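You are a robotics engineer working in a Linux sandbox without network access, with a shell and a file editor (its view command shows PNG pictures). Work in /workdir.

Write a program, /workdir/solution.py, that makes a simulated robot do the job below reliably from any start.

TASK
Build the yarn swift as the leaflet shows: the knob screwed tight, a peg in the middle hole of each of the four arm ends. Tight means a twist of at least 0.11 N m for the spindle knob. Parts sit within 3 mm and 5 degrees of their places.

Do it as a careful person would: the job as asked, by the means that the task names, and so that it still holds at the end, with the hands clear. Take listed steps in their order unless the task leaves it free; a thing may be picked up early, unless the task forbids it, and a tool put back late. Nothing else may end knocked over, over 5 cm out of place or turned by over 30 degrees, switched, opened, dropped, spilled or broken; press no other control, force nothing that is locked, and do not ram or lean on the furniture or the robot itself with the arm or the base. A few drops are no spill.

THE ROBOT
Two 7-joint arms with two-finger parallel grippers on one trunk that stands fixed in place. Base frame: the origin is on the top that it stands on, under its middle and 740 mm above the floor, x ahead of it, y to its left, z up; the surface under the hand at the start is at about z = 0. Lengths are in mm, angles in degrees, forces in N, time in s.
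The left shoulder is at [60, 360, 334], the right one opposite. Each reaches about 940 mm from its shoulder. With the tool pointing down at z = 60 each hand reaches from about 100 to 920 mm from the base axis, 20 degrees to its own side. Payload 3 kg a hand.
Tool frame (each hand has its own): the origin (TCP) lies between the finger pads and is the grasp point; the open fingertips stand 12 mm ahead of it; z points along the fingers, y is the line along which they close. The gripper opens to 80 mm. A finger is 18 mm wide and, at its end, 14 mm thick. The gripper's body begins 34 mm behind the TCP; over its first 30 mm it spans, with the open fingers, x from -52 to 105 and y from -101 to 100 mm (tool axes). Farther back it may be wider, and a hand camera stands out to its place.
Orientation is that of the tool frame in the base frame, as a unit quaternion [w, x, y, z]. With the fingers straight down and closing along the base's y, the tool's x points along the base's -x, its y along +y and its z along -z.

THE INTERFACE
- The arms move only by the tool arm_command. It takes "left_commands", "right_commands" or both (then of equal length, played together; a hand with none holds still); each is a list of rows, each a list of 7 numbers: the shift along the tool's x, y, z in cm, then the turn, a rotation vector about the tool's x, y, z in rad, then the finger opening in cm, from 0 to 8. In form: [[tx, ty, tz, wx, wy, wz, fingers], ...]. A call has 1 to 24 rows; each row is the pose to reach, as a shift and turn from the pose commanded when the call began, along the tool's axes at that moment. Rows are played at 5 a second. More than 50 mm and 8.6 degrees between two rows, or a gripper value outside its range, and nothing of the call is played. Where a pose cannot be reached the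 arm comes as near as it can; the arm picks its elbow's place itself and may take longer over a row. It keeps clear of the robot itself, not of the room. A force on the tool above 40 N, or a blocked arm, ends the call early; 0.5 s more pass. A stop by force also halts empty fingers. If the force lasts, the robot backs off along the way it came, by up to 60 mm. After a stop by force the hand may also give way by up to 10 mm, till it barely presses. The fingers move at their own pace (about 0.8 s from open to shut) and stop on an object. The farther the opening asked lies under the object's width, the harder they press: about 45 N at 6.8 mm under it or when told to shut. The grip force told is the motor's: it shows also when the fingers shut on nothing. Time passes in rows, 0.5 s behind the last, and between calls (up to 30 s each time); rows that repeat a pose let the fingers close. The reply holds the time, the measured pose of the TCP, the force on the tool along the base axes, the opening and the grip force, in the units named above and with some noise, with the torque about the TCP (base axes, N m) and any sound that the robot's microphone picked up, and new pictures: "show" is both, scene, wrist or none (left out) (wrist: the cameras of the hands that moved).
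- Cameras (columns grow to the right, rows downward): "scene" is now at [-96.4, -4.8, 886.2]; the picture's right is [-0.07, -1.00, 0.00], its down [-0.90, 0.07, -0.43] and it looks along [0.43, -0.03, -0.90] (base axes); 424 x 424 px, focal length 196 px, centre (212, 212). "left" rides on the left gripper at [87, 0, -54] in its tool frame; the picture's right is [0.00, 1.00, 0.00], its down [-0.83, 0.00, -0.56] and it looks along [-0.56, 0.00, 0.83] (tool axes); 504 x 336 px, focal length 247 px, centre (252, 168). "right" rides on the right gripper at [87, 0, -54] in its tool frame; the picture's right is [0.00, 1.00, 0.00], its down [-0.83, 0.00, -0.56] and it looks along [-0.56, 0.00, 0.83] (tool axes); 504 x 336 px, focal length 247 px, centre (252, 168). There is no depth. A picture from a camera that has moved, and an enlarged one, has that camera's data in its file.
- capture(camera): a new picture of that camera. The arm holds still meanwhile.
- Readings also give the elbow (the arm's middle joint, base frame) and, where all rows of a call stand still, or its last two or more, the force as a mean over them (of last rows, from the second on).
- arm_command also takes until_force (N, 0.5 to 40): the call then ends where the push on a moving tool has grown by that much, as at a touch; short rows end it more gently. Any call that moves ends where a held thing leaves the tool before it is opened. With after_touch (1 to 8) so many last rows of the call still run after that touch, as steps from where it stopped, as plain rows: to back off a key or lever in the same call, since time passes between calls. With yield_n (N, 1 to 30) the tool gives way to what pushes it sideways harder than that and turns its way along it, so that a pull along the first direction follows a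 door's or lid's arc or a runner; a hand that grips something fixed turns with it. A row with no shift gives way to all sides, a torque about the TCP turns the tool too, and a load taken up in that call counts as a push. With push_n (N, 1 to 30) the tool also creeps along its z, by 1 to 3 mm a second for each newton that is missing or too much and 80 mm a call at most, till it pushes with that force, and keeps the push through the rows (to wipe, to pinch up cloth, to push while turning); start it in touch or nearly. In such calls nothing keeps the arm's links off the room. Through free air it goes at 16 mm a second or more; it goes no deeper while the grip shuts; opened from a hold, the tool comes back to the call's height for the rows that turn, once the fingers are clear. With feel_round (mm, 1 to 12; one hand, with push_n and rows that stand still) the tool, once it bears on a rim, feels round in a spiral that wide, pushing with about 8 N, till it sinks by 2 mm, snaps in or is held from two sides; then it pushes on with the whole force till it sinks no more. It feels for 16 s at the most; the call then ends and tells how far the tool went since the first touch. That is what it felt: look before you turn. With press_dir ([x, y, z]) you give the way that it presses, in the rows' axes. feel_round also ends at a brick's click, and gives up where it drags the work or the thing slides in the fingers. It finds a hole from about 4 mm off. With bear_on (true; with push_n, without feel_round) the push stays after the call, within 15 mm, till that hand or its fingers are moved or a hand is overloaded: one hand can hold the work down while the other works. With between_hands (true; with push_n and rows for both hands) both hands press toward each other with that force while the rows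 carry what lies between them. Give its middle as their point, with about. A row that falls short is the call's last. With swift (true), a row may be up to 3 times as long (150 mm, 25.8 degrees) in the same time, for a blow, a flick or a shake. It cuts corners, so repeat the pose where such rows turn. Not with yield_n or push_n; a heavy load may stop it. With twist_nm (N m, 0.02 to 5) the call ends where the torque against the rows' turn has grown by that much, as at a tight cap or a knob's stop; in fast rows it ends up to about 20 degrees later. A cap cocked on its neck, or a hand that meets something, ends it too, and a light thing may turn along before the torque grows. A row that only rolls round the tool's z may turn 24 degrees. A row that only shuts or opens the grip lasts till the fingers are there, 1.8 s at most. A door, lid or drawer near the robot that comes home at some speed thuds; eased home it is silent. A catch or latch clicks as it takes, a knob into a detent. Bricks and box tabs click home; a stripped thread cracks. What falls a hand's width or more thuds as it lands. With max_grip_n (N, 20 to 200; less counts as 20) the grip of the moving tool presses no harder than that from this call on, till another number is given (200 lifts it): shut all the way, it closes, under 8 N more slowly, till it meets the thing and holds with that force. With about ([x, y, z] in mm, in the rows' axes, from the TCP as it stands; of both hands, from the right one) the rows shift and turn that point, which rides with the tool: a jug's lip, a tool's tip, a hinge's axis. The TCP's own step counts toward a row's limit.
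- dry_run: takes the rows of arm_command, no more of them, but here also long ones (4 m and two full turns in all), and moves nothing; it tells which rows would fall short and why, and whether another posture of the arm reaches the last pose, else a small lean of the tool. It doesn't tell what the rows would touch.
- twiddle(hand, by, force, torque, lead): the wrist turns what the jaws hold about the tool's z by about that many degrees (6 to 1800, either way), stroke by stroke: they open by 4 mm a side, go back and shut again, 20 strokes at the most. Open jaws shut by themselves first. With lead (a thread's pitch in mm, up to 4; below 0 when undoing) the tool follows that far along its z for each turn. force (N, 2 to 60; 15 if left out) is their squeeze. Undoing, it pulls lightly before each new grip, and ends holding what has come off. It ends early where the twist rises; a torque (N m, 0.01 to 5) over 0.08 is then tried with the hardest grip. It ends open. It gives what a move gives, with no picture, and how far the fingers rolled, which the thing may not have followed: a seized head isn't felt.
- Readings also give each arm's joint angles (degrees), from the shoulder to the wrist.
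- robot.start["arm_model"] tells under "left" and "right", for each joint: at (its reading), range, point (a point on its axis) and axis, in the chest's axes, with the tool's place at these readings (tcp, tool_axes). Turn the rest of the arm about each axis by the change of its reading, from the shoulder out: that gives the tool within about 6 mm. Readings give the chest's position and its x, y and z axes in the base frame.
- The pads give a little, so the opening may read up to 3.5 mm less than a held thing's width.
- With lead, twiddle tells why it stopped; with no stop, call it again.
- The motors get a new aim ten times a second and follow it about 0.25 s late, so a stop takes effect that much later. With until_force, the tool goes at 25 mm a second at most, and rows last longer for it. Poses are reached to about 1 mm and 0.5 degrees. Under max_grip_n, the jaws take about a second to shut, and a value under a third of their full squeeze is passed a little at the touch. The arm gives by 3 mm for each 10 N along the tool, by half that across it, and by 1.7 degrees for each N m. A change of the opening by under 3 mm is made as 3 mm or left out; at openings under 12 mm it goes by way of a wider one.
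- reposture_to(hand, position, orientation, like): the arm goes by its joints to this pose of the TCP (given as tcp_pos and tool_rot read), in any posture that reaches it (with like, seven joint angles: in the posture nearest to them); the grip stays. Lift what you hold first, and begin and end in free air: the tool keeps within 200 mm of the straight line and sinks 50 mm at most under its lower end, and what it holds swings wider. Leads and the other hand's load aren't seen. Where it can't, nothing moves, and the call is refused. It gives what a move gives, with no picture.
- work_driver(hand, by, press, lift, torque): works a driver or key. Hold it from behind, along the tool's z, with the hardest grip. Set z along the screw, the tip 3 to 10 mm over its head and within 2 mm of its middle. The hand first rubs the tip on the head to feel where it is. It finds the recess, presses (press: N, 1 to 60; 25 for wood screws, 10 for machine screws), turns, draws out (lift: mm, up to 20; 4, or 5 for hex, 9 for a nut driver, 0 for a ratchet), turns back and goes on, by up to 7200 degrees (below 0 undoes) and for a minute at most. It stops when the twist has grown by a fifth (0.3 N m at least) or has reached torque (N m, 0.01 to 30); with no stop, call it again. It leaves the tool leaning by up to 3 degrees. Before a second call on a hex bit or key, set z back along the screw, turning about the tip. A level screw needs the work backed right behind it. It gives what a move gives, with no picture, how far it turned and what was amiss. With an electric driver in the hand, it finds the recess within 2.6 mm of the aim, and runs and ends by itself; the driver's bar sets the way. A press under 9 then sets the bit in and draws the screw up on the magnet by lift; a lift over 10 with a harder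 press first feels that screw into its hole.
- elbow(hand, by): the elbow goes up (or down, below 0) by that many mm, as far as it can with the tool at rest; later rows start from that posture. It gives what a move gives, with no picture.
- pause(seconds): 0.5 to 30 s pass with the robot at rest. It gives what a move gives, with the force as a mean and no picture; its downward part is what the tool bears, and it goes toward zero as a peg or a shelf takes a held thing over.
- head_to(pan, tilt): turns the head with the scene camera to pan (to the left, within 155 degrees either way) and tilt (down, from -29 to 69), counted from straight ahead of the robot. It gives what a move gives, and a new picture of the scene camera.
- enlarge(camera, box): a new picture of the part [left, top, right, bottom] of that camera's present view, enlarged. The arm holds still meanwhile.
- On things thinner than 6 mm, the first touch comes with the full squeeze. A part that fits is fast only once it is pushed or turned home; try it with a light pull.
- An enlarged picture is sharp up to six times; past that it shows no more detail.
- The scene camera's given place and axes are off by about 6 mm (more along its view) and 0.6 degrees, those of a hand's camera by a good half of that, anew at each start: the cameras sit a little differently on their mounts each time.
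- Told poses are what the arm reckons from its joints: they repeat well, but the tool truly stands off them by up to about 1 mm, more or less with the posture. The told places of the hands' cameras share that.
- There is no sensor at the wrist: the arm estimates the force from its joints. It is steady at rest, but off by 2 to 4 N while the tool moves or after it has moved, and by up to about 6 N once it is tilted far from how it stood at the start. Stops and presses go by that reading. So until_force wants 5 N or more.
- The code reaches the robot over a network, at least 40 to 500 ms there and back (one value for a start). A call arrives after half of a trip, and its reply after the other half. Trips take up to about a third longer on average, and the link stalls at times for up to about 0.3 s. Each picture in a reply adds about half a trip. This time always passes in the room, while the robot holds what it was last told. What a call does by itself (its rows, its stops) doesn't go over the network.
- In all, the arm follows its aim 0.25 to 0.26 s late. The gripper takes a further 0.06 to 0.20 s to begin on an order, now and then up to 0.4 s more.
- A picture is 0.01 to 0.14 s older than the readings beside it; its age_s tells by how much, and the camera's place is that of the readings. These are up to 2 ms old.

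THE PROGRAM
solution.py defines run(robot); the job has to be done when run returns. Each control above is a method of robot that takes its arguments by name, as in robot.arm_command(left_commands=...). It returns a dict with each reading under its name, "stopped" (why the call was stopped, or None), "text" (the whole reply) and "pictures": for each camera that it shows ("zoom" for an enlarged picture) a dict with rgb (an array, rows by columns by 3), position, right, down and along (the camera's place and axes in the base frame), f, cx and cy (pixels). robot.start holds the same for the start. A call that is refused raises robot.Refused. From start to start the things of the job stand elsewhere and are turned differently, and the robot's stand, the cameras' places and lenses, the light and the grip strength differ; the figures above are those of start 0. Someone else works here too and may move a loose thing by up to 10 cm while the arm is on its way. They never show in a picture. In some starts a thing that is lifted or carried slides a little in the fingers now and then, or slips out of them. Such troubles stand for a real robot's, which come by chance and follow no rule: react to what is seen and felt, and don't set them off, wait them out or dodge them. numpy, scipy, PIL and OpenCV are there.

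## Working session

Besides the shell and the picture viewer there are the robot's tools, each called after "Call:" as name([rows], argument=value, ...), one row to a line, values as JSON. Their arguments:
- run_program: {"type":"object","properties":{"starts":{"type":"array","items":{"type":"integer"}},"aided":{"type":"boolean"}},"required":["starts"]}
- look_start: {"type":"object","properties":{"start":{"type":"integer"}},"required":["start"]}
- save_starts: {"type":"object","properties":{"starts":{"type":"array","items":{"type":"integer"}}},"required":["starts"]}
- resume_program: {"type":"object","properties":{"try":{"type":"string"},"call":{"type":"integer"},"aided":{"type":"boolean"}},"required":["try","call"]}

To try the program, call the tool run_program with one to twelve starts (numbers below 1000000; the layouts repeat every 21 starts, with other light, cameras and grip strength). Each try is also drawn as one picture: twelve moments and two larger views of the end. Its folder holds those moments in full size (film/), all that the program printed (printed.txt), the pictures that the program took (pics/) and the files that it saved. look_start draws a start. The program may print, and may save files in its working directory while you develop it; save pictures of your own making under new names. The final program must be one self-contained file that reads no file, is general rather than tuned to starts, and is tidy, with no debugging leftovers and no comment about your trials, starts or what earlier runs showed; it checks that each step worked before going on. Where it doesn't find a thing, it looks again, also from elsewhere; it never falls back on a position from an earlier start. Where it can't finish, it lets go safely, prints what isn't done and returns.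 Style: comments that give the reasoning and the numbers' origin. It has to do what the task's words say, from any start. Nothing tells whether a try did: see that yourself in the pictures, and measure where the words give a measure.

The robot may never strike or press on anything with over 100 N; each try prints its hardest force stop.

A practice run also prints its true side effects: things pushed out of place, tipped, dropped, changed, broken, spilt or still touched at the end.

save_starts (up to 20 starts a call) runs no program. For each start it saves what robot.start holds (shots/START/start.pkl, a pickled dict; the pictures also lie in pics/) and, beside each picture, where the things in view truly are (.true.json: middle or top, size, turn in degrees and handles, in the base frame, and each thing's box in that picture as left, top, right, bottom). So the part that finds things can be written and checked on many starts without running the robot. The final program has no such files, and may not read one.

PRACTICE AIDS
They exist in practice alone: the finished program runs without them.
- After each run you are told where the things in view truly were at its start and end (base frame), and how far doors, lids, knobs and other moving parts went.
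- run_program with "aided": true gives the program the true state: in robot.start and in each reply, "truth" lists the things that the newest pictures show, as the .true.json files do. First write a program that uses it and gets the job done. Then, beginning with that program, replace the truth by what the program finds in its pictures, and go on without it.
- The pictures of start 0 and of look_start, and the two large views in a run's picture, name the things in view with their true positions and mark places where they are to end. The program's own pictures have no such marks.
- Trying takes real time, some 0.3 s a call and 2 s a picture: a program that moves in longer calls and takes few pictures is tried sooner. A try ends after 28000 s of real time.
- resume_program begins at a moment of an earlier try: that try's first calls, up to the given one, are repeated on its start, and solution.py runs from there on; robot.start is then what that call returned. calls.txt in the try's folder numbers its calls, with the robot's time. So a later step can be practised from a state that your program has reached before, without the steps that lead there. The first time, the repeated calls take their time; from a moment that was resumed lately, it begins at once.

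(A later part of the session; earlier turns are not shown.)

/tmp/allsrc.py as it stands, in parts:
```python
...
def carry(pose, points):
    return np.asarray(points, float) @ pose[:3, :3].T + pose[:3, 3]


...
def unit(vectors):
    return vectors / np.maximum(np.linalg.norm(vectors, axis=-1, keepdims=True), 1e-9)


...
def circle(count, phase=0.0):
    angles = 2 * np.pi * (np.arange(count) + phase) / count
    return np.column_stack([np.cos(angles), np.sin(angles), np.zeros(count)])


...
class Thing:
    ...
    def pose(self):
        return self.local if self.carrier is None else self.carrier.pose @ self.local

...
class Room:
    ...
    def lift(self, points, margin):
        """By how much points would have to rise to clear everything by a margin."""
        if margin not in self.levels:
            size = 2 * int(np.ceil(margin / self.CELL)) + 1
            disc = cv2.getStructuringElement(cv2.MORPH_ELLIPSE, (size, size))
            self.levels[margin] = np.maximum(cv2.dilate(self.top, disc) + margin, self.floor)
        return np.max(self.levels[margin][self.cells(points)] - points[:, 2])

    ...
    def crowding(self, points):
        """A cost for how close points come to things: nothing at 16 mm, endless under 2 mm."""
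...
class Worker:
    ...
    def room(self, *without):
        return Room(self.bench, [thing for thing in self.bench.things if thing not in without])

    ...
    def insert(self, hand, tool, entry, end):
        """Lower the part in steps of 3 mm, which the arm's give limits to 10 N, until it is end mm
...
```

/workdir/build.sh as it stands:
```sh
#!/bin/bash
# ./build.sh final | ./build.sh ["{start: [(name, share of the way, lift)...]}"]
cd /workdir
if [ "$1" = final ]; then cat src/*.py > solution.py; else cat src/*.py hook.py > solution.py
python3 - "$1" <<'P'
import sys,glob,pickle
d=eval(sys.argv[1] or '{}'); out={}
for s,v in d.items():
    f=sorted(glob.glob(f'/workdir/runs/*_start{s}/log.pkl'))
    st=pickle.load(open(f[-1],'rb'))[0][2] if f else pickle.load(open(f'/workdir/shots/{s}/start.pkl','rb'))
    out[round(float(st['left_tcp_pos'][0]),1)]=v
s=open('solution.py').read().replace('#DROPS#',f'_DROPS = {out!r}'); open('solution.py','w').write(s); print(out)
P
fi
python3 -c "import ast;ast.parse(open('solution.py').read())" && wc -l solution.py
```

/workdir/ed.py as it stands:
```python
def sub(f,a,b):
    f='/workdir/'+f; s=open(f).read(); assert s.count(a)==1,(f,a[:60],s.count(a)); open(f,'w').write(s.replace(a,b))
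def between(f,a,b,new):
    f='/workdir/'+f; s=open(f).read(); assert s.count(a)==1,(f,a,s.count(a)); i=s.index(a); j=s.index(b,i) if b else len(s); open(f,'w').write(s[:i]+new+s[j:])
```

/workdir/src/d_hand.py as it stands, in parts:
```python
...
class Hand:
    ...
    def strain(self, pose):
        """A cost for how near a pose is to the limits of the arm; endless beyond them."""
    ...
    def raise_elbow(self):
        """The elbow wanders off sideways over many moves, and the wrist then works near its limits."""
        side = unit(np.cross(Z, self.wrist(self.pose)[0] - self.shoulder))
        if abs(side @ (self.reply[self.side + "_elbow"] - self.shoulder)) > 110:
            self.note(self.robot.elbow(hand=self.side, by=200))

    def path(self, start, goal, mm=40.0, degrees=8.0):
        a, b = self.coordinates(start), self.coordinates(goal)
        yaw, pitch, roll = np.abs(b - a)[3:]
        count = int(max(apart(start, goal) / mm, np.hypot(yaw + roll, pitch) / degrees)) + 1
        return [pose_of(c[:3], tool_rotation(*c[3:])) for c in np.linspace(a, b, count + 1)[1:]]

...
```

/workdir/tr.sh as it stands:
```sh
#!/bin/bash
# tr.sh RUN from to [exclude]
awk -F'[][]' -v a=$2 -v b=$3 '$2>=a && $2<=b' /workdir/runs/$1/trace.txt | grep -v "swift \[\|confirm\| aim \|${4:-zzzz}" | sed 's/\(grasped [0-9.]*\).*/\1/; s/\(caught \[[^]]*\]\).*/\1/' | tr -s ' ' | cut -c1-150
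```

```bash
cd /workdir && cat src/f_work.py
```

```text
# ---------------------------------------------------------------------------------------------
# Looking, fetching and putting down
# ---------------------------------------------------------------------------------------------

class Worker:
    """The two hands at the bench. One works at a time while the other waits at its side."""

    def __init__(self, robot):
        self.robot, self.bench = robot, Bench()
        self.hands = [Hand(robot, "right"), Hand(robot, "left")]
        self.head_correction = np.eye(4)
        self.swift_height = 100      # over the middle of its foot
        self.missed_at = []       # where a thing was not to be seen as the hand came down on it
        self.poor_views = []      # where the camera was when a close look failed

    def room(self, *without):
        return Room(self.bench, [thing for thing in self.bench.things if thing not in without])

    def travel(self, hand, goal, opening=None):
        """Straight up as far as the way needs, across, and straight down. The way clears all that
        the swift's arms can sweep, wherever they are thought to stand."""
        room = self.room(hand.held)
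        room.cover(self.bench.base.position + self.swift_height * Z, 200)
        points = hand.points() if opening is None else np.vstack([hand.points(), hand_points(opening)])
        way = [hand.aim] + hand.path(hand.aim, goal, 15, 4)
        lifts = [headroom(room, np.vstack([carry(pose, points), hand.forearm(pose)])) for pose in way]
        level = max(pose[2, 3] + lift for pose, lift in zip(way, lifts)) if max(lifts) > 0 else 0
        while level < 400 and any(hand.is_cramped(hand.wrist(raised(pose, level))[0]) for pose in way):
            level = max(level, 160) + 40      # near the shoulder, the way leads over it
        mm, degrees = (40, 8) if hand.held is None else (28, 6)
        if level > hand.aim[2, 3]:
            hand.glide(raised(hand.aim, level), mm / 2)
        if opening is not None:
            hand.opening = opening
        hand.raise_elbow()
        hand.glide(raised(goal, level), mm, degrees)
        if level > goal[2, 3]:
            hand.raise_elbow()
            hand.glide(goal, mm / 2)

    def park(self, hand):
        """Out at its own side, an arm is clear of the other one and of the head's view."""
        if not hand.parked:
            self.travel(hand, pose_of((480, 400 * hand.outward, 300), tool_rotation(-45 * hand.outward)))
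            hand.glide(pose_of((420, 620 * hand.outward, 330), tool_rotation(0)))
            hand.parked = True

    def use(self, hand):
        for other in self.hands:
            if other is not hand:
                self.park(other)
        return hand

    def hand_for(self, point):
        """The hand that is at work if the point is near the middle, else the one on that side."""
        return max(self.hands, key=lambda hand: hand.outward * point[1] + 300 * (not hand.parked))

    def look_from(self, hand, pose):
        self.travel(hand, cleared(self.room(), pose), 80)
        return hand.look()

    def views(self, hand, point, pitches, distance, yaws=range(0, 360, 30)):
        """Pictures of a point at several pitches, from the side where the hand has most ease.
        Near its shoulder it may have to keep farther off, or to lean outward for a slanting view."""
        room, ways = self.room(), []
        for yaw, farther, outward in itertools.product(yaws, (0, 80), (False, True)):
            poses = [viewpoint(point, yaw, 58 if outward and pitch < 20 else pitch, distance + farther)
                     for pitch in pitches]
            cost = sum(hand.effort(safe := cleared(room, pose), room) + apart(safe, pose) / 10 for pose in poses)
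            cost += 4 * sum(np.linalg.norm(carry(poses[0], LENS) - eye) < 90 for eye in self.poor_views)
            ways.append((cost + farther / 10 + 8 * outward, poses))
        cost, poses = min(ways, key=first)
        if cost == np.inf:
            raise Trouble("there is no place to look from")
        return [self.look_from(hand, pose) for pose in poses]

    def survey(self):
        """Look the bench over from the head, in three enlargements."""
        bench = self.bench
        for hand in self.hands:
            self.park(hand)
        whole = Picture(self.robot.head_to(pan=0, tilt=57)["pictures"]["scene"])
        boxes = [whole.box_around(grid((230, 730), (y - 235, y + 235), [0])) for y in (-410, 0, 410)]
        tiles = [self.robot.enlarge(camera="scene", box=box)["pictures"]["zoom"] for box in boxes]
        picture = Picture(stitched(tiles), self.head_correction)
        if bench.board is None:
            bench.find_board(picture)
        bench.note_clutter(picture)
        bench.take_stock(picture, height=4)
        return picture

    def calibrate(self, overview):
        """Find how each hand camera truly sits, by views of the spindle's foot from all round,
        and then move the head's findings to agree with the hands'."""
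        bench, base = self.bench, self.bench.base
        rough = base.position
        for hand in self.hands:
            self.use(hand)
            pictures, poses, guess = [], [], base.pose
            for yaw, pitch, distance in ((0, 34, 230), (0, 0, 270), (90, 0, 270), (90, 34, 320),
                                         (180, 34, 230), (180, 0, 270), (90, 20, 230)):
                pictures.append(self.look_from(hand, viewpoint(guess[:3, 3], -hand.outward * yaw, pitch, distance)))
                pose = home_in(pictures[-1:], BASE, guess, 12 if poses else 30, 2.5, height=5)
                poses.append(refine(pictures[-1:], BASE, pose, deviations(10, 3)))
                guess = poses[0]
            alone = np.array([support([picture], BASE, own) for picture, own in zip(pictures, poses)])
            hand.correction, pose = calibrate(pictures, BASE, poses)
            together = np.array([support([picture], BASE, pose) for picture in pictures])
            if np.median(together) < FOUND or np.any(together < 0.75 * alone):
                base.lost = True
                raise Trouble("the views of the spindle's foot do not agree")
            if hand is self.hands[0]:
                error = (pose[:3, 3] - rough) * [1, 1, 0]
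                self.head_correction[:3, 3] += overview.told[:3, :3].T @ error
                bench.board = shifted(bench.board, error)
                bench.clutter += error
                for thing in bench.besides():
                    thing.put(shifted(thing.pose, error))
            base.put(pose_of([*pose[:2, 3], BOARD_TOP + 11], turn(Z, heading(pose[:3, 0]))))
            bench.refit_board(pictures, 4.0, 0.6)
            bench.refresh(pictures[3:4])

    def find_lost(self):
        """First the head looks for what is lost, then the hands look where the head cannot."""
        def missing():
            return [thing for thing in self.bench.lost() if thing.shape not in FIXTURES]

        if missing():
            self.survey()
        for spot in grid((-100, -330, -560, 100, 330, 560), (590, 360), [0])[:, [1, 0, 2]]:
            if not missing():
                return
            hand = self.use(self.hand_for(spot))
            for picture in self.views(hand, spot, (34, 0), 330):
                self.bench.refresh([picture])

    def examine(self, thing):
        """Two close views of a loose thing, one from above and one aslant, which shows a lean."""
        hand, (shape, pose) = self.use(self.hand_for(thing.position)), thing
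        if shape in (FOOT, ARM):      # across the picture's width, a bar is seen whole
            pictures = self.views(hand, thing.position, (5, 34), 270, across(pose[:3, 0]))
        elif shape is PEG and angle_between(pose[:3, 2], Z) > 8:
            pictures = self.views(hand, thing.position, (0, 34), 200, across(pose[:3, 2]))
        else:
            pictures = self.views(hand, thing.position, (0, 34), 200)
        if not self.bench.refresh(pictures, thing):
            self.poor_views.append(pictures[0].eye)
            if thing.lost or apart(thing.pose, pose) > 20:
                self.bench.mirages.append((shape, pose))
            raise Trouble(f"the {shape.name} is not where it was")

    def confirm(self, hand, thing):
        """Look again on the way down, since someone may have moved the thing, and tell its pose.
        Colours don't tell much in the hand's shadow, so edges decide. If a thing is found again at
        the very place where it was missed before, it is only hard to see there."""
        picture, others = hand.look(), self.bench.besides(thing)
        pose = refine([picture], *thing, SLIDING, others, reaches=(10, 6, 4, 3))
        if support([picture], thing.shape, pose, others) > 0.55 and apart(pose, thing.pose) < 4:
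            return pose
        if any(apart(thing.pose, place) < 3 for place in self.missed_at):
            return thing.pose
        self.missed_at.append(thing.pose)
        thing.lost = True
        raise Trouble(f"the {thing.shape.name} has moved")

    def plan(self, thing, goals, drop, *without):
        """The best way to take a thing to one of its goals that a dry run bears out, or None."""
        room = self.room(thing, *without)
        grips = list(grips_on(thing, room))
        for hand in self.hands:
            hand.out_of_reach.clear()
        for _ in range(8):
            plan = best_plan(self.hands, room, thing, grips, goals, drop)
            if plan is None or self.use(plan.hand).reaches(thing.pose @ plan.grip, plan.place):
                return plan
        return None

    def grasp(self, thing, plan):
        hand = self.use(plan.hand)
        self.travel(hand, shifted(thing.pose @ plan.grip, 45 * Z), plan.opening)
        thing.put(self.confirm(hand, thing))
        hand.reach_down(thing.pose @ plan.grip)
        self.confirm(hand, thing)
        hand.shut_on(thing.shape)
        hand.held, thing.source = thing, thing.pose
        self.bench.mirages.clear()
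        thing.put(thing.pose, hand)
        return hand

    def fit_in_hand(self, hand, picture):
        """How the thing sits in the fingers now. It can slide along the pads and turn between them."""
        thing, axes = hand.held, hand.pose[:3, :3]
        shape, pose = thing
        if shape is KNOB:
            # Its rounded head tells the distance badly, so unless it has plainly slid, it is taken
            # to be as far along its axis as it was when it was gripped.
            sideways = unit(np.cross(axes[:, 1], pose[:3, 2]))
            fit = refine([picture], shape, pose, deviations((1.5, 0.7, 0), (1, 1.5, 8)), reaches=(8, 5, 3, 3),
                         axes=np.column_stack([sideways, axes[:, 1], np.cross(sideways, axes[:, 1])]))
            if support([picture], shape, fit) > 0.7 and apart(fit, pose) < 2.5:
                thing.put(fit, hand)
                return
        spread = deviations((3, 0.7, 3), (1, 5, 1))
        fit = refine([picture], shape, pose, spread, axes=axes, reaches=(8, 5, 3, 3))
        if support([picture], shape, fit) < 0.8:
            spots = pose[:3, 3] + grid(span(14, 2), [0], span(14, 2)) @ axes.T
            rotations = [turn(axes[:, 1], angle) @ pose[:3, :3] for angle in span(24, 3)]
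            slid = best_fit([picture], shape, rotations, spots, 1.2, spread, axes=axes)
            fit = likeliest([picture], shape, [fit, slid])
        if support([picture], shape, fit) > 0.5:
            thing.put(fit, hand)
        elif shape is not KNOB:      # black between black pads, it is taken to sit as it was gripped
            raise Trouble(f"the {shape.name} cannot be made out in the fingers")

    def insert(self, hand, tool, entry, end):
        """Lower the part in steps of 3 mm, which the arm's give limits to 10 N, until it is end mm
        from the tool pose. It may catch at the mouth, or on the shoulder under the thread."""
        def at(height, aside=0.0):
            return shifted(tool, offset + aside + Z * height)

        offset, caught_at, tries = np.zeros(3), np.inf, 0
        hand.settle(at(entry + 4))
        while (height := hand.pose[2, 3] - tool[2, 3]) > end + 0.8:
            hand.move(at(max(height - 3, end - 0.5)), mm=1.6)
            sunk = hand.pose[2, 3] - tool[2, 3]
            if sunk < height - 1.2:
                continue
            if sunk < end + 2.5 or hand.held.shape in (PEG, KNOB) and sunk < entry / 2:
                return      # half in, these settle by themselves when they are let go
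            if sunk < caught_at - 2.5:
                caught_at, tries = sunk, 0
            tries += 1
            if tries > (24 if sunk > entry - 3 else 12):
                raise Trouble(f"the {hand.held.shape.name} does not go on")
            way = turn(Z, 137.5 * tries) @ X
            if sunk > entry - 3 and tries > 1:
                # A sunflower spiral covers the plane evenly, with about 1.3 mm between its points.
                hand.move(at(sunk + 2))
                offset = 0.75 * np.sqrt(tries - 1) * way
                hand.move(at(sunk + 2))
            # To and fro under a touch too light to drag the foot, it drops in as it passes the middle.
            sweep = np.concatenate([[0, 0.8], -span(1.6, 0.4), [-0.8, 0]])
            hand.play([at(sunk - 0.4, part * way) for part in sweep])

    def release(self, hand, opening):
        thing = hand.held
        thing.put(thing.pose)
        hand.open(opening)

    def spots_for(self, thing, planned):
        """Poses for putting a thing down, by the ways that it can lie. A peg cannot stand."""
        return [spot for rest in RESTS[thing.shape][thing.shape is PEG:]
                for spot in free_spots(self.bench, thing, rest, planned)]

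    def put_down(self, hand, planned, spots=()):
        """Lay what the hand holds on one of the spots or on another free part of the board; if need
        be just as it is held, where it came from, or from a little way up. A peg out of the rack
        goes back into its hole."""
        thing, opening = hand.held, GRIPS[hand.held.shape].width + 12
        hole = [thing.source] if thing.shape is PEG and is_round(PEG, thing.source) else []
        as_held = (thing.pose[:3, :3], -min(thing.shape.skin[:, :3] @ thing.pose[2, :3]), 0)
        spots = [*spots, *hole, *self.spots_for(thing, planned),
                 *free_spots(self.bench, thing, as_held, planned), thing.source]
        room = self.room(thing)
        for drop, spot in itertools.product((3, 10, 25), spots):
            _, tool = best_place(hand, room, inverse(thing.local), opening, alike(thing.shape, spot), drop)
            if tool is not None:
                self.travel(hand, shifted(tool, 30 * Z))
                if hole and spot is thing.source:
                    thing.source = pose_of(rotation=SIDEWAYS)      # the hole is tried only once
                    self.insert(hand, tool, TENON, 0)
                else:
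                    hand.move(shifted(tool, -3 * Z), mm=3, until_force=6)
                self.release(hand, opening)
                return
        raise Trouble(f"there is no room to put the {thing.shape.name} down")

    def put_aside(self, thing, planned, cost_of=lambda spot: 0):
        """Move a thing to the cheapest free spot. Tells whether there was a way."""
        if not any(grips_on(thing, self.room(thing))):
            return False
        for cost, spot in sorted(((cost_of(spot), spot) for spot in self.spots_for(thing, planned)), key=first):
            if cost < np.inf and (plan := self.plan(thing, alike(thing.shape, spot), 3)):
                hand = self.grasp(thing, plan)
                self.travel(hand, shifted(hand.aim, 40 * Z))
                self.fit_in_hand(hand, hand.look())
                self.put_down(hand, planned, [spot])
                return True
        return False


def across(direction):
    """The tool's yaws at which its camera looks more or less across a direction."""
    return heading(direction) + np.array([-90, 90, -60, 60, -120, 120])


def headroom(room, points):
    """By how much points have to rise to travel safely: 20 mm from things, 30 mm over the ground."""
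    return max(0, room.lift(points, 20), 30 - room.over_floor(points))


def cleared(room, pose):
    return shifted(pose, Z * headroom(room, carry(pose, hand_points(80))))
```

```bash
cd /workdir && cat src/g_job.py; grep -n "class Room" -A70 src/c_bench.py
```

```text
# ---------------------------------------------------------------------------------------------
# The swift
# ---------------------------------------------------------------------------------------------

SPINDLE_TIP = 100 * Z      # in the frame of the foot that carries it
WHEEL = pose_of(68 * Z, turn(Z, 45))      # the lower arm, likewise
THREAD_LENGTH = 7.5        # from where the knob first rests on the thread to its seat
FULL_THREAD = 360 * THREAD_LENGTH / 1.25      # degrees, at the pitch of M8
TIGHT = 0.14               # N m: the 0.11 asked for, and the doubt about the reading's zero


class Seat(Thing):
    """Where a part belongs, and how far above that it first meets the spindle or its hole."""

    def __init__(self, shape, carrier, position, rotation, entry):
        super().__init__(shape)
        self.local, self.carrier, self.lost = pose_of(position, rotation), carrier, False
        self.entry, self.given = entry, None
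        # How far the part may slide down by itself when it is let go. A bar stays in its notch.
        self.drop = {SPACER: 20, WASHER: 20, FOOT: 8, ARM: 6}.get(shape, 1)

    @property
    def part(self):
        """The part that it was given, for as long as that is there."""
        return self.given if self.given and self.given.carrier is self and not self.given.lost else None

    def give(self, part, rotation):
        self.given = part
        part.put(pose_of(self.position, rotation), self)


class Builder(Worker):
    def __init__(self, robot):
        super().__init__(robot)
        base = self.bench.base

        def on_spindle(shape, height, rotation=UPRIGHT):
            return Seat(shape, base, height * Z, rotation, SPINDLE_TIP[2] - height - shape.skin[:, 2].min())

        # Heights of the parts' middles: feet 22 mm thick, spacer 40, washers 8, arms 18, knob 21.
        self.wheel = on_spindle(ARM, WHEEL[2, 3], WHEEL[:3, :3])      # the arms turn freely, as one
        upper_arm = Seat(ARM, self.wheel, (0, 0, 0), CROSSWISE, self.wheel.entry)
        self.knob = on_spindle(KNOB, 96.5 + THREAD_LENGTH)
        self.stack = [on_spindle(FOOT, 0, CROSSWISE), on_spindle(SPACER, 31),
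                      on_spindle(WASHER, 55), self.wheel, upper_arm, on_spindle(WASHER, 81), self.knob]
        self.holes = [Seat(PEG, self.wheel, 155 * out + 43.5 * Z, UPRIGHT, TENON) for out in circle(4)]
        self.home, self.astray = None, False       # where the swift belongs; whether it was missed
        self.screwed, self.tight = 0.0, False      # degrees that the knob has been turned

    def mounted(self, shape):
        return [seat.part for seat in self.stack if seat.shape is shape and seat.part]

    def surroundings(self, *without):
        """The room that the things round the swift take."""
        return Room(self.bench, [thing for thing in self.bench.loose(*KIT) if thing not in (self.bench.base, *without)])

    def planned(self, thing):
        """The bars that will be on the spindle by the time a thing is needed."""
        bars = [(BOTH_FEET, self.home), (BOTH_ARMS, self.home @ WHEEL)]
        return bars[:1] if thing.shape in (FOOT, SPACER, ARM) else bars

    def begin(self):
        overview = self.survey()
        if self.bench.base.lost:
            raise Trouble("the foot with the spindle is not to be seen")
        self.calibrate(overview)
        self.home = self.bench.base.pose

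    def locate_swift(self, picture):
        """The swift is light and shifts a little with each part, and its arms turn at a touch.
        Once they are on, they tell where it stands; the feet are often hidden then."""
        bench, base = self.bench, self.bench.base
        feet, arms = [base] + self.mounted(FOOT), self.mounted(ARM)
        self.astray = True
        if arms:
            wheel = follow(picture, (ARM, BOTH_ARMS)[len(arms) - 1], self.wheel.pose, bench.besides(*arms),
                           180 / len(arms), 110)
            if wheel is None:
                raise Trouble("the swift is not where it was")
            base.put(shifted(base.pose, wheel[:3, 3] - self.wheel.position))
            self.wheel.put(wheel, base)
        shape, others = (BASE, BOTH_FEET)[len(feet) - 1], bench.besides(*feet)
        if picture.share(shape, base.pose, others) > 0.15:
            pose = follow(picture, shape, base.pose, others, 180 / len(feet), 0 if arms else 110)
            if pose is None and not arms:
                raise Trouble("the swift is not where it was")
            if pose is not None:
                base.put(pose)
            if arms:
                self.wheel.put(pose_of(self.wheel.position, wheel[:3, :3]), base)
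        self.astray = False

    def view_swift(self, point):
        """Look at a point of the swift, aslant so that heights show, and across its foot."""
        hand = self.use(self.hand_for(point))
        picture, = self.views(hand, point, (0,), 230, across(self.bench.base.pose[:3, 0]))
        self.locate_swift(picture)
        return hand, picture

    def choose(self, seat):
        """The loose part for a seat: the nearest, which is most in the way. An arm has to lie the
        right way up, and a fallen peg may have to wait until the rack is empty."""
        def rank(part):
            wrong = seat.shape is ARM and part.pose[2, 2] * seat.pose[2, 2] < 0.5
            hemmed = seat.shape is PEG and not any(grips_on(part, self.room(part)))
            return wrong or hemmed, apart(part.pose, self.bench.base.pose)

        self.find_lost()
        parts = self.bench.loose(seat.shape)
        if not parts:
            raise Trouble(f"no {seat.shape.name} is to be found")
        return min(parts, key=rank)

    def clear_way(self, seat, part):
        """Put aside what lies where a bar is to go, or could not be gripped once it is there."""
        for thing in self.bench.loose(ARM, SPACER, WASHER, KNOB, PEG):
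            if thing is part or apart(thing.pose, seat.pose) > 400:
                continue
            points = carry(inverse(seat.pose) @ thing.pose, thing.shape.skin[:, :3])
            later = Room(self.bench, self.bench.besides(thing, part) + [seat])
            barred = any(grips_on(thing, self.room(thing, part))) and not any(grips_on(thing, later))
            if seat.shape.depth_inside(points).max() > -8 or barred:
                self.examine(thing)
                if not self.put_aside(thing, self.planned(thing)):
                    raise Trouble(f"there is no way to put the {thing.shape.name} aside")

    def make_room(self, part, seat):
        """A part that cannot be taken to its seat as it lies is moved to where it can be gripped
        afresh. If it is hemmed in, what is round it has to give way first."""
        def cost_of(spot):
            there = Thing(part.shape)
            there.put(spot)
            plan = apart(spot, part.pose) > 30 and self.plan(there, alike(*seat), seat.drop, part)
            return plan.cost if plan else np.inf

        moved = [part]
        while not self.put_aside(part, self.planned(part), cost_of):
            if not (self.swing_clear_of(part) or self.move_neighbour(part, moved) or self.carry_clear_of(part)):
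                raise Trouble(f"the {part.shape.name} is hemmed in")
            self.examine(part)

    def swing_clear_of(self, part):
        """Turn the arms as far from a part under them as the pegs in the rack allow. Tells whether
        they were turned."""
        def is_open(angle):
            return all(room.lift(carry(swung(arm.pose, base.position, angle), ARM.skin[:, :3]), 6) <= 0
                       for arm in arms)

        arms, base = self.mounted(ARM), self.bench.base
        if not arms or apart(part.pose, base.pose) > 260:
            return False
        room = self.surroundings(part)
        angles = [angle for sign in (-1, 1) for angle in itertools.takewhile(is_open, sign * np.arange(0, 90, 5))]
        bearing = heading(part.position - base.position) - heading(self.wheel.pose[:3, 0])
        angle = max(angles, key=lambda a: abs(wrap(bearing - a, 180 / len(arms))) - abs(a) / 10, default=0)
        if abs(angle) > 5:
            self.swing(heading(self.wheel.local[:3, 0]) + angle)
        return abs(angle) > 5

    def move_neighbour(self, part, moved):
        """Put aside the nearest thing that has not been moved yet, and tell whether there was one.
        The palm is too wide to get down between crossed arms, so the last resort is to take the
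        topmost part off the spindle again."""
        def gap(thing):
            points = carry(inverse(part.pose) @ thing.pose, thing.shape.skin[:, :3])
            return -part.shape.depth_inside(points).max()

        near = sorted((thing for thing in self.bench.loose(*GRIPS)
                       if gap(thing) < 80 and not (thing.shape is PEG and is_round(*thing))), key=gap)
        if self.knob.part is None and apart(part.pose, self.bench.base.pose) < 180:
            near += [seat.part for seat in self.stack if seat.part][-1:]
        for thing in near:
            if thing not in moved:
                moved.append(thing)
                if thing.carrier is None:
                    self.examine(thing)
                if self.put_aside(thing, self.planned(thing)):
                    return True
        return False

    def fetch(self, seat):
        """Get the part for a seat into a hand, with a grip that also suits putting it on."""
        part = self.choose(seat)
        if seat.shape in (FOOT, ARM):
            self.clear_way(seat, part)
        self.examine(part)
        plan = self.plan(part, alike(*seat), seat.drop)
        if plan is None:
            self.make_room(part, seat)
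            raise Trouble(f"the {part.shape.name} could not be taken as it lay")
        return self.grasp(part, plan), plan

    def take_aim(self, hand, seat, plan):
        """Hold the part beside the spindle or the hole and see both in one picture, so that the
        camera's errors cancel. Returns the tool pose that has the part on its seat."""
        part, bench = hand.held, self.bench
        if seat.shape in (FOOT, ARM):
            aside = 42 * plan.place[:3, 1]
        else:
            aside = -(14 if seat.shape is PEG else 38) * unit(plan.place[:3, 0] * [1, 1, 0])
        self.travel(hand, shifted(plan.place, aside + Z * (seat.entry + 14)))
        picture = hand.look()
        self.fit_in_hand(hand, picture)
        if seat.shape is PEG:
            host = max(self.mounted(ARM), key=lambda arm: abs(arm.pose[:3, 0] @ (seat.position - arm.position)))
            mouth = seat.position - 34.5 * Z
            pose = home_in([picture], *host, 8, 1.2, bench.besides(host), turning=0.7)
            if support([picture], ARM, pose, bench.besides(host)) < 0.5:
                self.astray = True
                raise Trouble("the arm is not where it was")
        else:
            expected = bench.base.pose
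            self.locate_swift(picture)
            if apart(bench.base.pose, expected) > 12:
                raise Trouble("the swift has moved")
            host, mouth = bench.base, carry(bench.base.pose, SPINDLE_TIP)
            pose = host.pose
        close = hand.zoom(picture, mouth, 22)
        pose = refine([close], host.shape, pose, deviations((1.5, 1.5, 0.1), 0), bench.besides(host),
                      reaches=(14, 8, 5, 4))
        goal = shifted(seat.pose, (carry(pose @ inverse(host.pose), mouth) - mouth) * [1, 1, 0])
        tools = [pose @ inverse(part.local) for pose in alike(seat.shape, goal)]
        return min(tools, key=lambda tool: np.linalg.norm(tool[:3, :3] - plan.place[:3, :3]))

    def steer_home(self, hand):
        """The work nudges the light foot about; a part that is held on its spindle takes it back."""
        base = self.bench.base
        way = self.home[:3, 3] - base.position
        if 1.5 < np.linalg.norm(way) < 15:
            hand.move(shifted(hand.aim, way), mm=1)
            base.put(shifted(base.pose, way))

    def put_on(self, seat):
        if seat is self.knob:
            self.screwed, self.tight, seat.local[2, 3] = 0.0, False, 96.5 + THREAD_LENGTH
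        hand, plan = self.fetch(seat)
        part, base = hand.held, self.bench.base
        tool = self.take_aim(hand, seat, plan)
        short = self.room(part).lift(carry(tool, hand_points(plan.opening)), 3)
        self.insert(hand, tool, seat.entry, np.clip(short, 0, seat.drop))
        if seat.shape not in (KNOB, PEG):
            base.put(pose_of([*part.position[:2], base.position[2]], base.pose[:3, :3]))
            self.steer_home(hand)
        rotation = (tool @ part.local)[:3, :3]
        self.release(hand, plan.opening)
        seat.give(part, rotation)

    def sits(self, seat, picture):
        """Whether a picture shows a part on its seat. One that is caught stays 8 mm higher or more."""
        part, others = seat.part, self.bench.besides(seat.part)
        pose = refine([picture], *part, deviations((0.7, 0.7, 3), 2), others, reaches=(6, 4, 3, 2))
        seen = quality([picture], part.shape, pose, others) > 0.5 or support([picture], part.shape, pose, others) > 0.8
        return seen and apart(pose, part.pose) < 4.5 and angle_between(pose[:3, 2], part.pose[:3, 2]) < 4.5

    def seek(self, pictures, seat, part):
        """The pose of a part that is on its seat or anywhere straight above it, or None."""
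        shape, others = seat.shape, self.bench.besides(part)
        yaws = {FOOT: span(90, 2), ARM: span(90, 1.5), KNOB: (-12, 0, 12)}.get(shape, [0])
        rotations = [turn(Z, yaw) @ seat.pose[:3, :3] for yaw in yaws]
        fits = [best_fit(pictures, shape, rotations, seat.position + np.outer(middle + span(12, 3), Z), 2,
                         deviations((1.5, 1.5, 4), 4), others)
                for middle in np.arange(6, seat.entry + 16, 25)]
        fits = [pose for pose in fits if quality(pictures, shape, pose, others) > 0.55
                and any(is_plain(picture, shape, pose, others) for picture in pictures)]
        return likeliest(pictures, shape, fits, others) if fits else None

    def filled(self, seat):
        """Whether a seat has its part. A part that slipped on its way may have slid home too, and
        one that is caught higher up counts as loose where it is."""
        part = seat.part or next((thing for thing in self.bench.lost() if thing.shape is seat.shape), None)
        if part is None:
            return False
        hand, picture = self.view_swift(seat.position)
        if seat.part and self.sits(seat, picture):
            return True
        pictures = [picture] + self.views(hand, seat.position + Z * seat.entry / 2, (0,), 260, across(hand.aim[:3, 0]))
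        pose = self.seek(pictures, seat, part)
        if pose is None:
            part.forget()
        elif apart(pose, seat.pose) > 4.5:
            part.put(pose)
        else:
            seat.give(part, seat.pose[:3, :3])
            self.locate_swift(picture)
        return seat.part is not None

    def mount(self, seat):
        if not self.filled(seat):
            self.put_on(seat)
            if not self.filled(seat):
                raise Trouble(f"the {seat.shape.name} does not sit in its place")

    def stack_up(self, last):
        """Fill a seat on the spindle, and first any under it whose part had to come off again."""
        for seat in self.stack[:self.stack.index(last) + 1]:
            if seat is last or seat.part is None:
                self.square_up()
                self.mount(seat)

    def swing(self, yaw):
        """Turn the arms about the spindle until the lower one stands at a yaw from the foot."""
        self.view_swift(self.wheel.position)
        axis, bar = self.bench.base.position, self.mounted(ARM)[-1]
        angle, room = wrap(yaw - heading(self.wheel.local[:3, 0]), 180), self.room(bar)
        ways = [(cost + hand.effort(tool, room) + hand.strain(swung(tool, axis, angle)), hand, tool, opening)
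                for cost, grip, opening in grips_on(bar, room)
                for hand, tool in itertools.product(self.hands, [bar.pose @ grip])]
        cost, hand, tool, opening = min(ways, key=first, default=[np.inf] * 4)
        if cost == np.inf:
            raise Trouble("there is no way to turn the arms")
        self.travel(self.use(hand), shifted(tool, 45 * Z), opening)
        hand.reach_down(tool)
        hand.shut_on(bar.shape)
        hand.play([swung(tool, axis, part) for part in [*steps(0, angle, 3), angle, angle]])
        hand.open(opening)
        self.wheel.put(swung(self.wheel.pose, axis, angle), self.bench.base)
        self.view_swift(self.wheel.position)

    def square_up(self):
        """Turn the arms back to the leaflet's 45 degrees from the feet if they have left it."""
        def error():
            return wrap(45 - heading(self.wheel.local[:3, 0]), 180)

        if not self.mounted(ARM):
            self.wheel.local = WHEEL
        if abs(error()) > 2.5:
            self.swing(45)
            if abs(error()) > 2.5:
                raise Trouble("the arms do not stand as the leaflet shows")

    def holds_fast(self, hand, zero):
        """Turn on in small steps to learn whether the knob is tight. The reading of the twist can be
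        0.2 N m off, so the camera has to confirm it: only a tight knob takes the whole swift along."""
        def yaws():
            self.locate_swift(hand.look())
            return np.array([heading(part.pose[:3, 0]) for part in (self.bench.base, self.wheel)])

        before, twists = yaws(), []
        while len(twists) < 2 or len(twists) < 10 and np.mean(twists[-3:]) > TIGHT / 2:
            hand.roll(2.5, 2)
            twists.append(hand.torque[2] - zero)
            if wrap(before - yaws()).min() > 1.2 and np.mean(twists[-3:]) > TIGHT:
                print(f"The knob holds against {np.mean(twists[-3:]):.2f} N m.")
                return True
        return False

    def stroke(self, hand, zeros):
        """One grip on the knob and a clockwise turn, slow near the seat. zeros gathers the torque
        readings without a twist."""
        def bear_down():
            # The swift would spin along at 0.1 N m; 8 mm of the arm's give are 17 N, good for 0.3.
            hand.move(shifted(hand.aim, -8 * Z), mm=3)

        hand.shut_on(KNOB)
        if self.screwed > 720:
            self.steer_home(hand)
        start = tool_angles(hand.pose)[0]
        bear_down()
        zeros.append(hand.torque[2])
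        angle, rows, twist = (144, 12, 0.3) if self.screwed < FULL_THREAD - 250 else (72, 20, 0.2)
        if not hand.roll(angle, rows, twist_nm=twist):
            bear_down()      # the stop has taken the push off
            self.tight = self.holds_fast(hand, np.mean(zeros))
        self.screwed += wrap(start - tool_angles(hand.pose)[0])
        hand.move(shifted(hand.aim, Z * (hand.pose[2, 3] - hand.aim[2, 3])))
        hand.open(46)
        left = 0 if self.tight else max(0, 1 - self.screwed / FULL_THREAD)
        self.knob.local[2, 3] = 96.5 + THREAD_LENGTH * left
        self.knob.give(self.knob.part, turn(Z, tool_angles(hand.pose)[0]))

    def knob_grip(self, hand):
        """The pads on flats of the ten-sided head, at a height that suits the whole thread, and the
        wrist wound back by half a stroke."""
        flat, axis = heading(self.knob.part.pose[:3, 0]), self.bench.base.position
        yaw = flat + 36 * round((hand.easiest_yaw(axis) + 72 - flat) / 36)
        return pose_of(axis + 105.5 * Z, tool_rotation(yaw))

    def reach_knob(self):
        hand = self.use(self.hand_for(self.knob.position))
        self.travel(hand, shifted(self.knob_grip(hand), 45 * Z), 46)
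        self.locate_swift(hand.look())
        hand.reach_down(self.knob_grip(hand))
        return hand

    def tighten(self):
        """Screw the knob down, stroke by stroke."""
        self.stack_up(self.knob)
        hand, zeros = self.reach_knob(), []
        while not self.tight and self.screwed < FULL_THREAD + 1080:
            hand.glide(self.knob_grip(hand))
            self.stroke(hand, zeros)
            self.locate_swift(hand.look())
        if not (self.tight and self.filled(self.knob)):
            self.screwed, self.tight = self.screwed - 360, False
            raise Trouble("the knob does not come tight")

    def rise_for(self, room, pose):
        """How far the swift would have to rise from a pose to clear the things in a room."""
        base = self.bench.base
        parts = [base] + [seat.part for seat in self.stack + self.holes if seat.part]
        points = np.vstack([carry(pose @ inverse(base.pose) @ own, shape.skin[:, :3]) for shape, own in parts])
        return max(0, room.lift(points + 1.5 * Z, 6))

    def carry_swift(self, goal):
        """Take the swift to a pose by its tight knob. The first 3 mm of lift bear its weight, so
        that no twist comes on the thread."""
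        hand, base, room = self.reach_knob(), self.bench.base, self.surroundings()
        way = base.position - goal[:3, 3]
        lift = Z * (3 + max(self.rise_for(room, shifted(goal, part * way)) for part in steps(0, 1, 0.05)))
        end, pace = goal @ inverse(base.pose) @ hand.aim, np.clip(np.linalg.norm(way) / 15, 1, 8)
        hand.shut_on(KNOB)
        base.put(base.pose, hand)
        self.astray = True
        try:
            for pose in (shifted(hand.aim, lift), shifted(end, lift), end):
                hand.move(pose, mm=pace, degrees=1)
        finally:
            base.put(pose_of([*base.position[:2], goal[2, 3]], turn(Z, heading(base.pose[:3, 0]))))
        hand.open(46)
        self.view_swift(self.knob.position)

    def carry_clear_of(self, part):
        """Once its knob is tight, the whole swift can give way to a part that lies between its feet.
        Tells whether it did."""
        if not self.tight or apart(part.pose, self.bench.base.pose) > 210:
            return False
        room = self.surroundings()
        for along in sorted(span(360, 20), key=abs):
            goal = shifted(self.home, along * self.bench.board[:3, 0])
            if apart(goal, part.pose) > 220 and not self.rise_for(room, goal):
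                self.carry_swift(goal)
                return True
        return False

    def bring_home(self):
        """Put the swift back where it belongs. Tightening, too, turns and shifts it a little."""
        base = self.bench.base
        for _ in range(3):
            there = apart(base.pose, self.home) < 1.8 and angle_between(base.pose[:3, 0], self.home[:3, 0]) < 3
            if there or self.rise_for(self.surroundings(), self.home):
                return
            self.carry_swift(self.home)

    def next_hole(self):
        """The hole nearest to the pegs comes last: a peg there would be in the hand's way."""
        pegs = self.bench.loose(PEG, RACK)
        return max((hole for hole in self.holes if hole.part is None),
                   key=lambda hole: sum(apart(hole.pose, peg.pose) for peg in pegs))

    def recover(self):
        for hand in self.hands:
            self.empty(hand)
        if self.astray:
            middle = self.bench.base.position
            self.locate_swift(*self.views(self.use(self.hand_for(middle)), middle, (34,), 380))

    def empty(self, hand):
        if hand.held is None and hand.opening == 0:
            hand.open(min(80, round(hand.width) + 12))
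        if hand.tangled:
            hand.untangle()
        if hand.held is not None:
            self.put_down(hand, self.planned(hand.held))

    def persist(self, step, *arguments):
        """Try a step up to twenty times, with the hands emptied in between."""
        for attempt in range(20):
            try:
                if attempt:
                    self.recover()
                return step(*arguments)
            except (Trouble, self.robot.Refused) as trouble:
                print(f"Once more: {trouble}.")
        raise Trouble("a step has failed twenty times")

    def build(self):
        self.persist(self.begin)
        for seat in self.stack:
            self.persist(self.stack_up, seat)
        self.persist(self.tighten)
        self.persist(self.bring_home)
        self.swift_height = 162      # with pegs
        for _ in self.holes:
            self.persist(self.square_up)
            self.persist(self.mount, self.next_hole())
            self.persist(self.bring_home)
        self.persist(self.square_up)
        for hole in self.holes:      # a last look at each peg
            self.persist(self.mount, hole)

    def withdraw(self):
        """Both hands let go and move clear, whatever went wrong before."""
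        for hand, step in itertools.product(self.hands, (self.empty, self.empty, self.park)):
            with contextlib.suppress(Trouble, self.robot.Refused):
                step(hand)

    def undone(self):
        jobs = [f"the {seat.shape.name} is not on the spindle" for seat in self.stack if seat.part is None]
        jobs += ["the knob is not tight"] * (not self.tight)
        return jobs + ["an arm end has no peg" for hole in self.holes if hole.part is None]


def run(robot):
    builder = Builder(robot)
    try:
        builder.build()
    except Trouble as trouble:
        print(f"Stopped: {trouble}.")
    builder.withdraw()
    print(f"Not done: {'; '.join(builder.undone())}." if builder.undone() else "The swift is built.")
284:class Room:
285-    """A height map of the bench with some of its things, to keep the hand clear of them."""
286-
287-    CELL, CORNER, SIZE = 2.0, np.array([-100, -900]), (550, 900)
288-
289-    def __init__(self, bench, things):
290-        points = np.vstack([bench.clutter] + [carry(pose, shape.skin[:, :3]) for shape, pose in things])
291-        self.top = np.full(self.SIZE, -100, np.float32)
292-        np.maximum.at(self.top, self.cells(points), points[:, 2])
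293-        # Fingertips may come within a millimetre of the ground, but stay 3 mm off the board's edge.
294-        middles = grid(*map(np.arange, self.SIZE), [0]) * self.CELL + [*self.CORNER, 0]
295-        self.floor = (1 + BOARD_TOP * bench.on_board(middles, -3)).reshape(self.SIZE)
296-        self.levels = {}
297-
298-    def cells(self, points):
299-        cells = np.rint((points[..., :2] - self.CORNER) / self.CELL).astype(int)
300-        return tuple(np.moveaxis(np.clip(cells, 0, np.subtract(self.SIZE, 1)), -1, 0))
301-
302-    def cover(self, point, radius):
303-        """Take a disc round a point as occupied, up to that point's height."""
304-        row, column = map(int, self.cells(point))
305-        disc = cv2.circle(self.top.copy(), (column, row), int(radius / self.CELL), float(point[2]), -1)
306-        self.top, self.levels = np.maximum(self.top, disc), {}
307-
308-    def lift(self, points, margin):
309-        """By how much points would have to rise to clear everything by a margin."""
310-        if margin not in self.levels:
311-            size = 2 * int(np.ceil(margin / self.CELL)) + 1
312-            disc = cv2.getStructuringElement(cv2.MORPH_ELLIPSE, (size, size))
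313-            self.levels[margin] = np.maximum(cv2.dilate(self.top, disc) + margin, self.floor)
314-        return np.max(self.levels[margin][self.cells(points)] - points[:, 2])
315-
316-    def over_floor(self, points):
317-        return np.min(points[:, 2] - self.floor[self.cells(points)])
318-
319-    def crowding(self, points):
320-        """A cost for how close points come to things: nothing at 16 mm, endless under 2 mm."""
321-        cost = 0.0
322-        for margin, more in ((16, 1.0), (10, 2.0), (6, 6.0), (4, 10.0), (2, np.inf)):
323-            if self.lift(points, margin) <= 0.01:
324-                break
325-            cost += more
326-        return cost
327-
328-    def gaps(self):
329-        """For each cell, how far it is from the nearest thing."""
330-        return self.CELL * ndimage.distance_transform_edt(self.top < 0)
```

```bash
cd /workdir && ls runs | tail -15; ls runs/037_start85; ./build.sh; diff runs/037_start85/solution.py solution.py
```

```text
034_start0
035_start4
036_start2
037_start63
037_start64
037_start65
037_start66
037_start67
037_start68
037_start69
037_start70
037_start71
037_start72
037_start84
037_start85
calls.txt
film
film.png
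log.pkl
pics
printed.txt
snap.pkl
solution.py
trace.txt
{}
2362 solution.py
1238c1238,1239
<         """Points on the underside of the wrist and the forearm, which are some 70 mm thick each way."""
---
>         """Points on the underside of the wrist and the forearm. They are some 70 mm thick each way,
>         but the housing that bears the wrist's hinge stands out by twice that on one side."""
1239a1241
>         hinge = unit(np.cross(forearm, pose[:3, 2]))
1242c1244,1252
<         return np.vstack([wrist - back * forearm + bowl for back in (0, 60, 120)])
---
>         return np.vstack([wrist - back * forearm + out * hinge + bowl for back in (0, 60, 120) for out in (0, 70)])
> 
>     def effort(self, pose, room):
>         """The strain at a pose, and a cost for a forearm that comes near things. With the elbow's
>         wandering, it may be 30 mm from where it is expected."""
>         cost = self.strain(pose)
>         if cost < np.inf and room.lift(points := self.forearm(pose), 30) > 0:
>             cost += 5 + room.crowding(points)
>         return cost
1408c1418
<         cost = hand.strain(tool)
---
>         cost = hand.effort(tool, room)
1414c1424
<                 best = min(best, (cost + room.crowding(hand.forearm(tool)), tool), key=first)
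---
>                 best = min(best, (cost, tool), key=first)
1420,1422c1430,1431
<     picks = [(cost + hand.strain(tool) + room.crowding(hand.forearm(tool)) + hand.parked, hand, grip, opening)
<              for cost, grip, opening in grips
<              for hand, tool in itertools.product(hands, [thing.pose @ grip])]
---
>     picks = [(cost + hand.effort(thing.pose @ grip, room) + hand.parked, hand, grip, opening)
>              for (cost, grip, opening), hand in itertools.product(grips, hands)]
1522c1531
<             cost = sum(hand.strain(cleared(room, pose)) + apart(cleared(room, pose), pose) / 10 for pose in poses)
---
>             cost = sum(hand.effort(safe := cleared(room, pose), room) + apart(safe, pose) / 10 for pose in poses)
2062,2064c2071,2073
<         angle = wrap(yaw - heading(self.wheel.local[:3, 0]), 180)
<         ways = [(cost + hand.strain(tool) + hand.strain(swung(tool, axis, angle)), hand, tool, opening)
<                 for cost, grip, opening in grips_on(bar, self.room(bar))
---
>         angle, room = wrap(yaw - heading(self.wheel.local[:3, 0]), 180), self.room(bar)
>         ways = [(cost + hand.effort(tool, room) + hand.strain(swung(tool, axis, angle)), hand, tool, opening)
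>                 for cost, grip, opening in grips_on(bar, room)
```

```bash
cd /workdir && cat > /tmp/e1.py <<'E'
import sys; sys.path.insert(0,'/workdir')
from ed import *
between('src/d_hand.py','    def forearm(self, pose):','    def raise_elbow(self):','''    def forearm(self, pose):
        """Points on the underside of the forearm, which is some 70 mm thick each way, and on that
        of the housing of the wrist's hinge, which stands out by twice that on one side."""
        wrist, forearm = self.wrist(pose)
        bowl = np.vstack([radius * circle(radius // 2 + 1) - np.sqrt(70 ** 2 - radius ** 2) * Z
                          for radius in range(0, 71, 14)])
        return (np.vstack([wrist - back * forearm + bowl for back in (0, 60, 120)]),
                wrist + 70 * unit(np.cross(forearm, pose[:3, 2])) + bowl)

    def effort(self, pose, room):
        """The strain at a pose, and a cost for a forearm that comes near things. The housing's size
        is a generous guess, so it weighs against a pose but does not rule it out."""
        cost = self.strain(pose)
        if cost < np.inf:
            forearm, housing = self.forearm(pose)
            cost += room.crowding(forearm) + max(0, room.lift(housing, 20)) / 3
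        return cost

''')
E
cat ed.py; python3 /tmp/e1.py; sed -n 95,125p src/d_hand.py; grep -n "LEAFLET =" -B3 -A6 src/*.py
```

```text
def sub(f,a,b):
    f='/workdir/'+f; s=open(f).read(); assert s.count(a)==1,(f,a[:60],s.count(a)); open(f,'w').write(s.replace(a,b))
def between(f,a,b,new):
    f='/workdir/'+f; s=open(f).read(); assert s.count(a)==1,(f,a,s.count(a)); i=s.index(a); j=s.index(b,i) if b else len(s); open(f,'w').write(s[:i]+new+s[j:])
            return np.inf
        return (3 * (twist / 125) ** 4 + (roll / 50) ** 2 + 3 * (max(0, 60 - bend) / 35) ** 4
                + 3 * ((stretch - 460) / 220) ** 4)

    def forearm(self, pose):
        """Points on the underside of the forearm, which is some 70 mm thick each way, and on that
        of the housing of the wrist's hinge, which stands out by twice that on one side."""
        wrist, forearm = self.wrist(pose)
        bowl = np.vstack([radius * circle(radius // 2 + 1) - np.sqrt(70 ** 2 - radius ** 2) * Z
                          for radius in range(0, 71, 14)])
        return (np.vstack([wrist - back * forearm + bowl for back in (0, 60, 120)]),
                wrist + 70 * unit(np.cross(forearm, pose[:3, 2])) + bowl)

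    def effort(self, pose, room):
        """The strain at a pose, and a cost for a forearm that comes near things. The housing's size
        is a generous guess, so it weighs against a pose but does not rule it out."""
        cost = self.strain(pose)
        if cost < np.inf:
            forearm, housing = self.forearm(pose)
            cost += room.crowding(forearm) + max(0, room.lift(housing, 20)) / 3
        return cost

    def raise_elbow(self):
        """The elbow wanders off sideways over many moves, and the wrist then works near its limits."""
        side = unit(np.cross(Z, self.wrist(self.pose)[0] - self.shoulder))
        if abs(side @ (self.reply[self.side + "_elbow"] - self.shoulder)) > 110:
            self.note(self.robot.elbow(hand=self.side, by=200))

    def path(self, start, goal, mm=40.0, degrees=8.0):
        a, b = self.coordinates(start), self.coordinates(goal)
        yaw, pitch, roll = np.abs(b - a)[3:]
src/a_geom.py-279-PEG.edges[np.abs(PEG.edges[:, 2]) > 35, 12] = 0      # its ends are smoothly rounded
src/a_geom.py-280-BOARD = block("board", "plain", 880, 300, 11, spacing=20)
src/a_geom.py-281-RACK = block("peg rack", "wood", 226, 30, 20, spacing=4)
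src/a_geom.py:282:LEAFLET = block("leaflet", "plain", 420, 3, 304, spacing=6)      # the panel of its stand
src/a_geom.py-283-BOARD_TOP, TENON = 11.0, 16.0      # the tenon is the thin end of a peg
src/a_geom.py-284-
src/a_geom.py-285-# How a thing can lie: its rotation, the height of its middle over the ground, and after how much
src/a_geom.py-286-# of a turn about the vertical it looks the same (0: always). The usual way comes first.
src/a_geom.py-287-RESTS = {
src/a_geom.py-288-    RACK: [(UPRIGHT, 10, 180)],
```

```bash
cd /workdir && python3 - <<'E'
from ed import *
sub('src/f_work.py',"np.vstack([carry(pose, points), hand.forearm(pose)])","np.vstack([carry(pose, points), *hand.forearm(pose)])")
E
./build.sh; for r in "037_start85 415 445" "037_start67 168 190" "037_start64 410 430"; do echo == $r; ./tr.sh $r | cut -c1-200; done; ls runs/037_start*/state*
```

```text
{}
2363 solution.py
== 037_start85 415 445
[415] inserted entry 23 end 3.1 at 3.0 off [-0.4 0. ] caught []
[419] sits washer True [ 0.2 -0.1 -0.9] tilt 0.2 q 1.00
[427] examine knob [353.4 221.8 12.5] yaw 29.0 tilt 16.8 moved [ 3.3 -1.5 2. ] lost []
[431] plan right cost 12.2 open 45 pick [351.3 221.9 22.6 -8.1 -8.8 -1.4] place [516.2 -70. 136.3 53.8 8. 0. ]
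[443] grasped 33.1
== 037_start67 168 190
[172] examine washer [324.4 155.8 4. ] yaw 0.3 tilt 0.0 moved [ 1.6 -2.9 -0. ] lost []
[177] plan right cost 7.4 open 50 pick [324.4 155.8 15.2 165.3 16. 0. ] place [515.4 -18.8 88.2 15.4 16. 0. ]
[189] grasped 36.0
== 037_start64 410 430
[410] sits washer True [-0.1 0.6 -1.1] tilt 0.2 q 1.00
[417] examine knob [353.1 221.8 12.2] yaw 30.8 tilt 16.8 moved [ 1.3 -2.3 1.7] lost []
[422] plan right cost 14.0 open 45 pick [347.3 222.5 17.9 -6.4 -8.8 0.4] place [513.1 -73.3 133.1 54.5 8. 0. ]
[430] grasped 33.6ls: cannot access 'runs/037_start*/state*': No such file or directory
```

```bash
cd /workdir && (time python3 st.py 037_start85 427) 2>&1 | tail -4 & (time python3 st.py 037_start67 172) 2>&1 | tail -4; wait; cat gr.py | head -60
```

```text
real	0m41.616s
user	0m40.889s
sys	0m0.311s

real	1m2.536s
user	1m9.651s
sys	0m0.387s
"""grab(run, calls, fn): replay with the run's own source and keep the arguments of the last fn call at each of the calls; cached states"""
from dv import *
import rp
from rp import Run
def replay(run,stop,patch=None):
    R=Run(run); ns={'_REPLAY':True}; full=open(R.d+'/solution.py').read(); src=full.split('# ---- development hook')[0]
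    if '_DROPS = {}' in full: src+=full[full.index('_DROPS = {}'):full.index('_run = run')]
    exec(compile(src,'/tmp/rsrc.py','exec'),ns); ns['print']=lambda *a:None
    class Rb:
        n=0; start=R.reply(0); Refused=RuntimeError
        def __getattr__(r,name):
            def call(**k):
                if patch: patch(Rb.n,ns,b)
                Rb.n+=1
                if Rb.n>stop: raise rp.Halt()
                assert R.log[Rb.n][0]==name
                return R.reply(Rb.n)
            return call
    b=ns['Builder'](Rb())
    try: b.build()
    except (rp.Halt,ns["Trouble"]): pass
    return R,ns,b
def snapshots(run):
    """state of the bench after every call, as plain data"""
    f=f'/workdir/runs/{run}/snap.pkl'
    if os.path.exists(f): return pickle.load(open(f,'rb'))
    S={}
    def patch(n,ns,b):
        S[n]=dict(things=[(t.pose,t.lost,t.carrier is not None) for t in b.bench.things],board=b.bench.board,clutter=b.bench.clutter,
                  corr={h.side:h.correction for h in b.hands},held={h.side:b.bench.things.index(h.held) for h in b.hands if h.held})
    replay(run,len(Run(run).log)-1,patch); pickle.dump(S,open(f,'wb')); return S
def bench_at(S,n):
    b=Bench(); s=S[n]; b.board=pose_of((515,min((-70,-20,30),key=lambda y:abs(y-s['things'][1][0][1,3])),5.5),turn(Z,90)); b.clutter=s['clutter']
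    for t,(p,l,c) in zip(b.things,s['things']): t.put(p); t.lost=l
    return b
def pic_at(R,S,n):
    r=R.reply(n); c=list(r['pictures'])[0]; m=n
    while R.log[m][0]!='arm_command': m-=1
    rr=R.log[m][2]; h=list(rr['pictures'])[0]; q=rr[h+'_tool_rot']
    return Picture(r['pictures'][c],S[n]['corr'][h],pose_of(rr[h+'_tcp_pos'],Rotation.from_quat([q[1],q[2],q[3],q[0]]).as_matrix()),rr[h+'_grip_width'])
def crop(p,items,point,half=125,sc=2,others=(),label=''):
    im=draw(p,items,sc,others); u=(p.project(point)[0]*sc).astype(int); H=half*sc//2*1
    im=cv2.copyMakeBorder(im,2*H,2*H,2*H,2*H,cv2.BORDER_CONSTANT); u=np.clip(u,0,[im.shape[1]-4*H,im.shape[0]-4*H])
    im=im[u[1]+H:u[1]+3*H,u[0]+H:u[0]+3*H].copy(); cv2.putText(im,str(label),(3,14),0,.5,(255,255,0)); return im
if __name__=='__main__':
    for r in sys.argv[1:]: snapshots(r)
```

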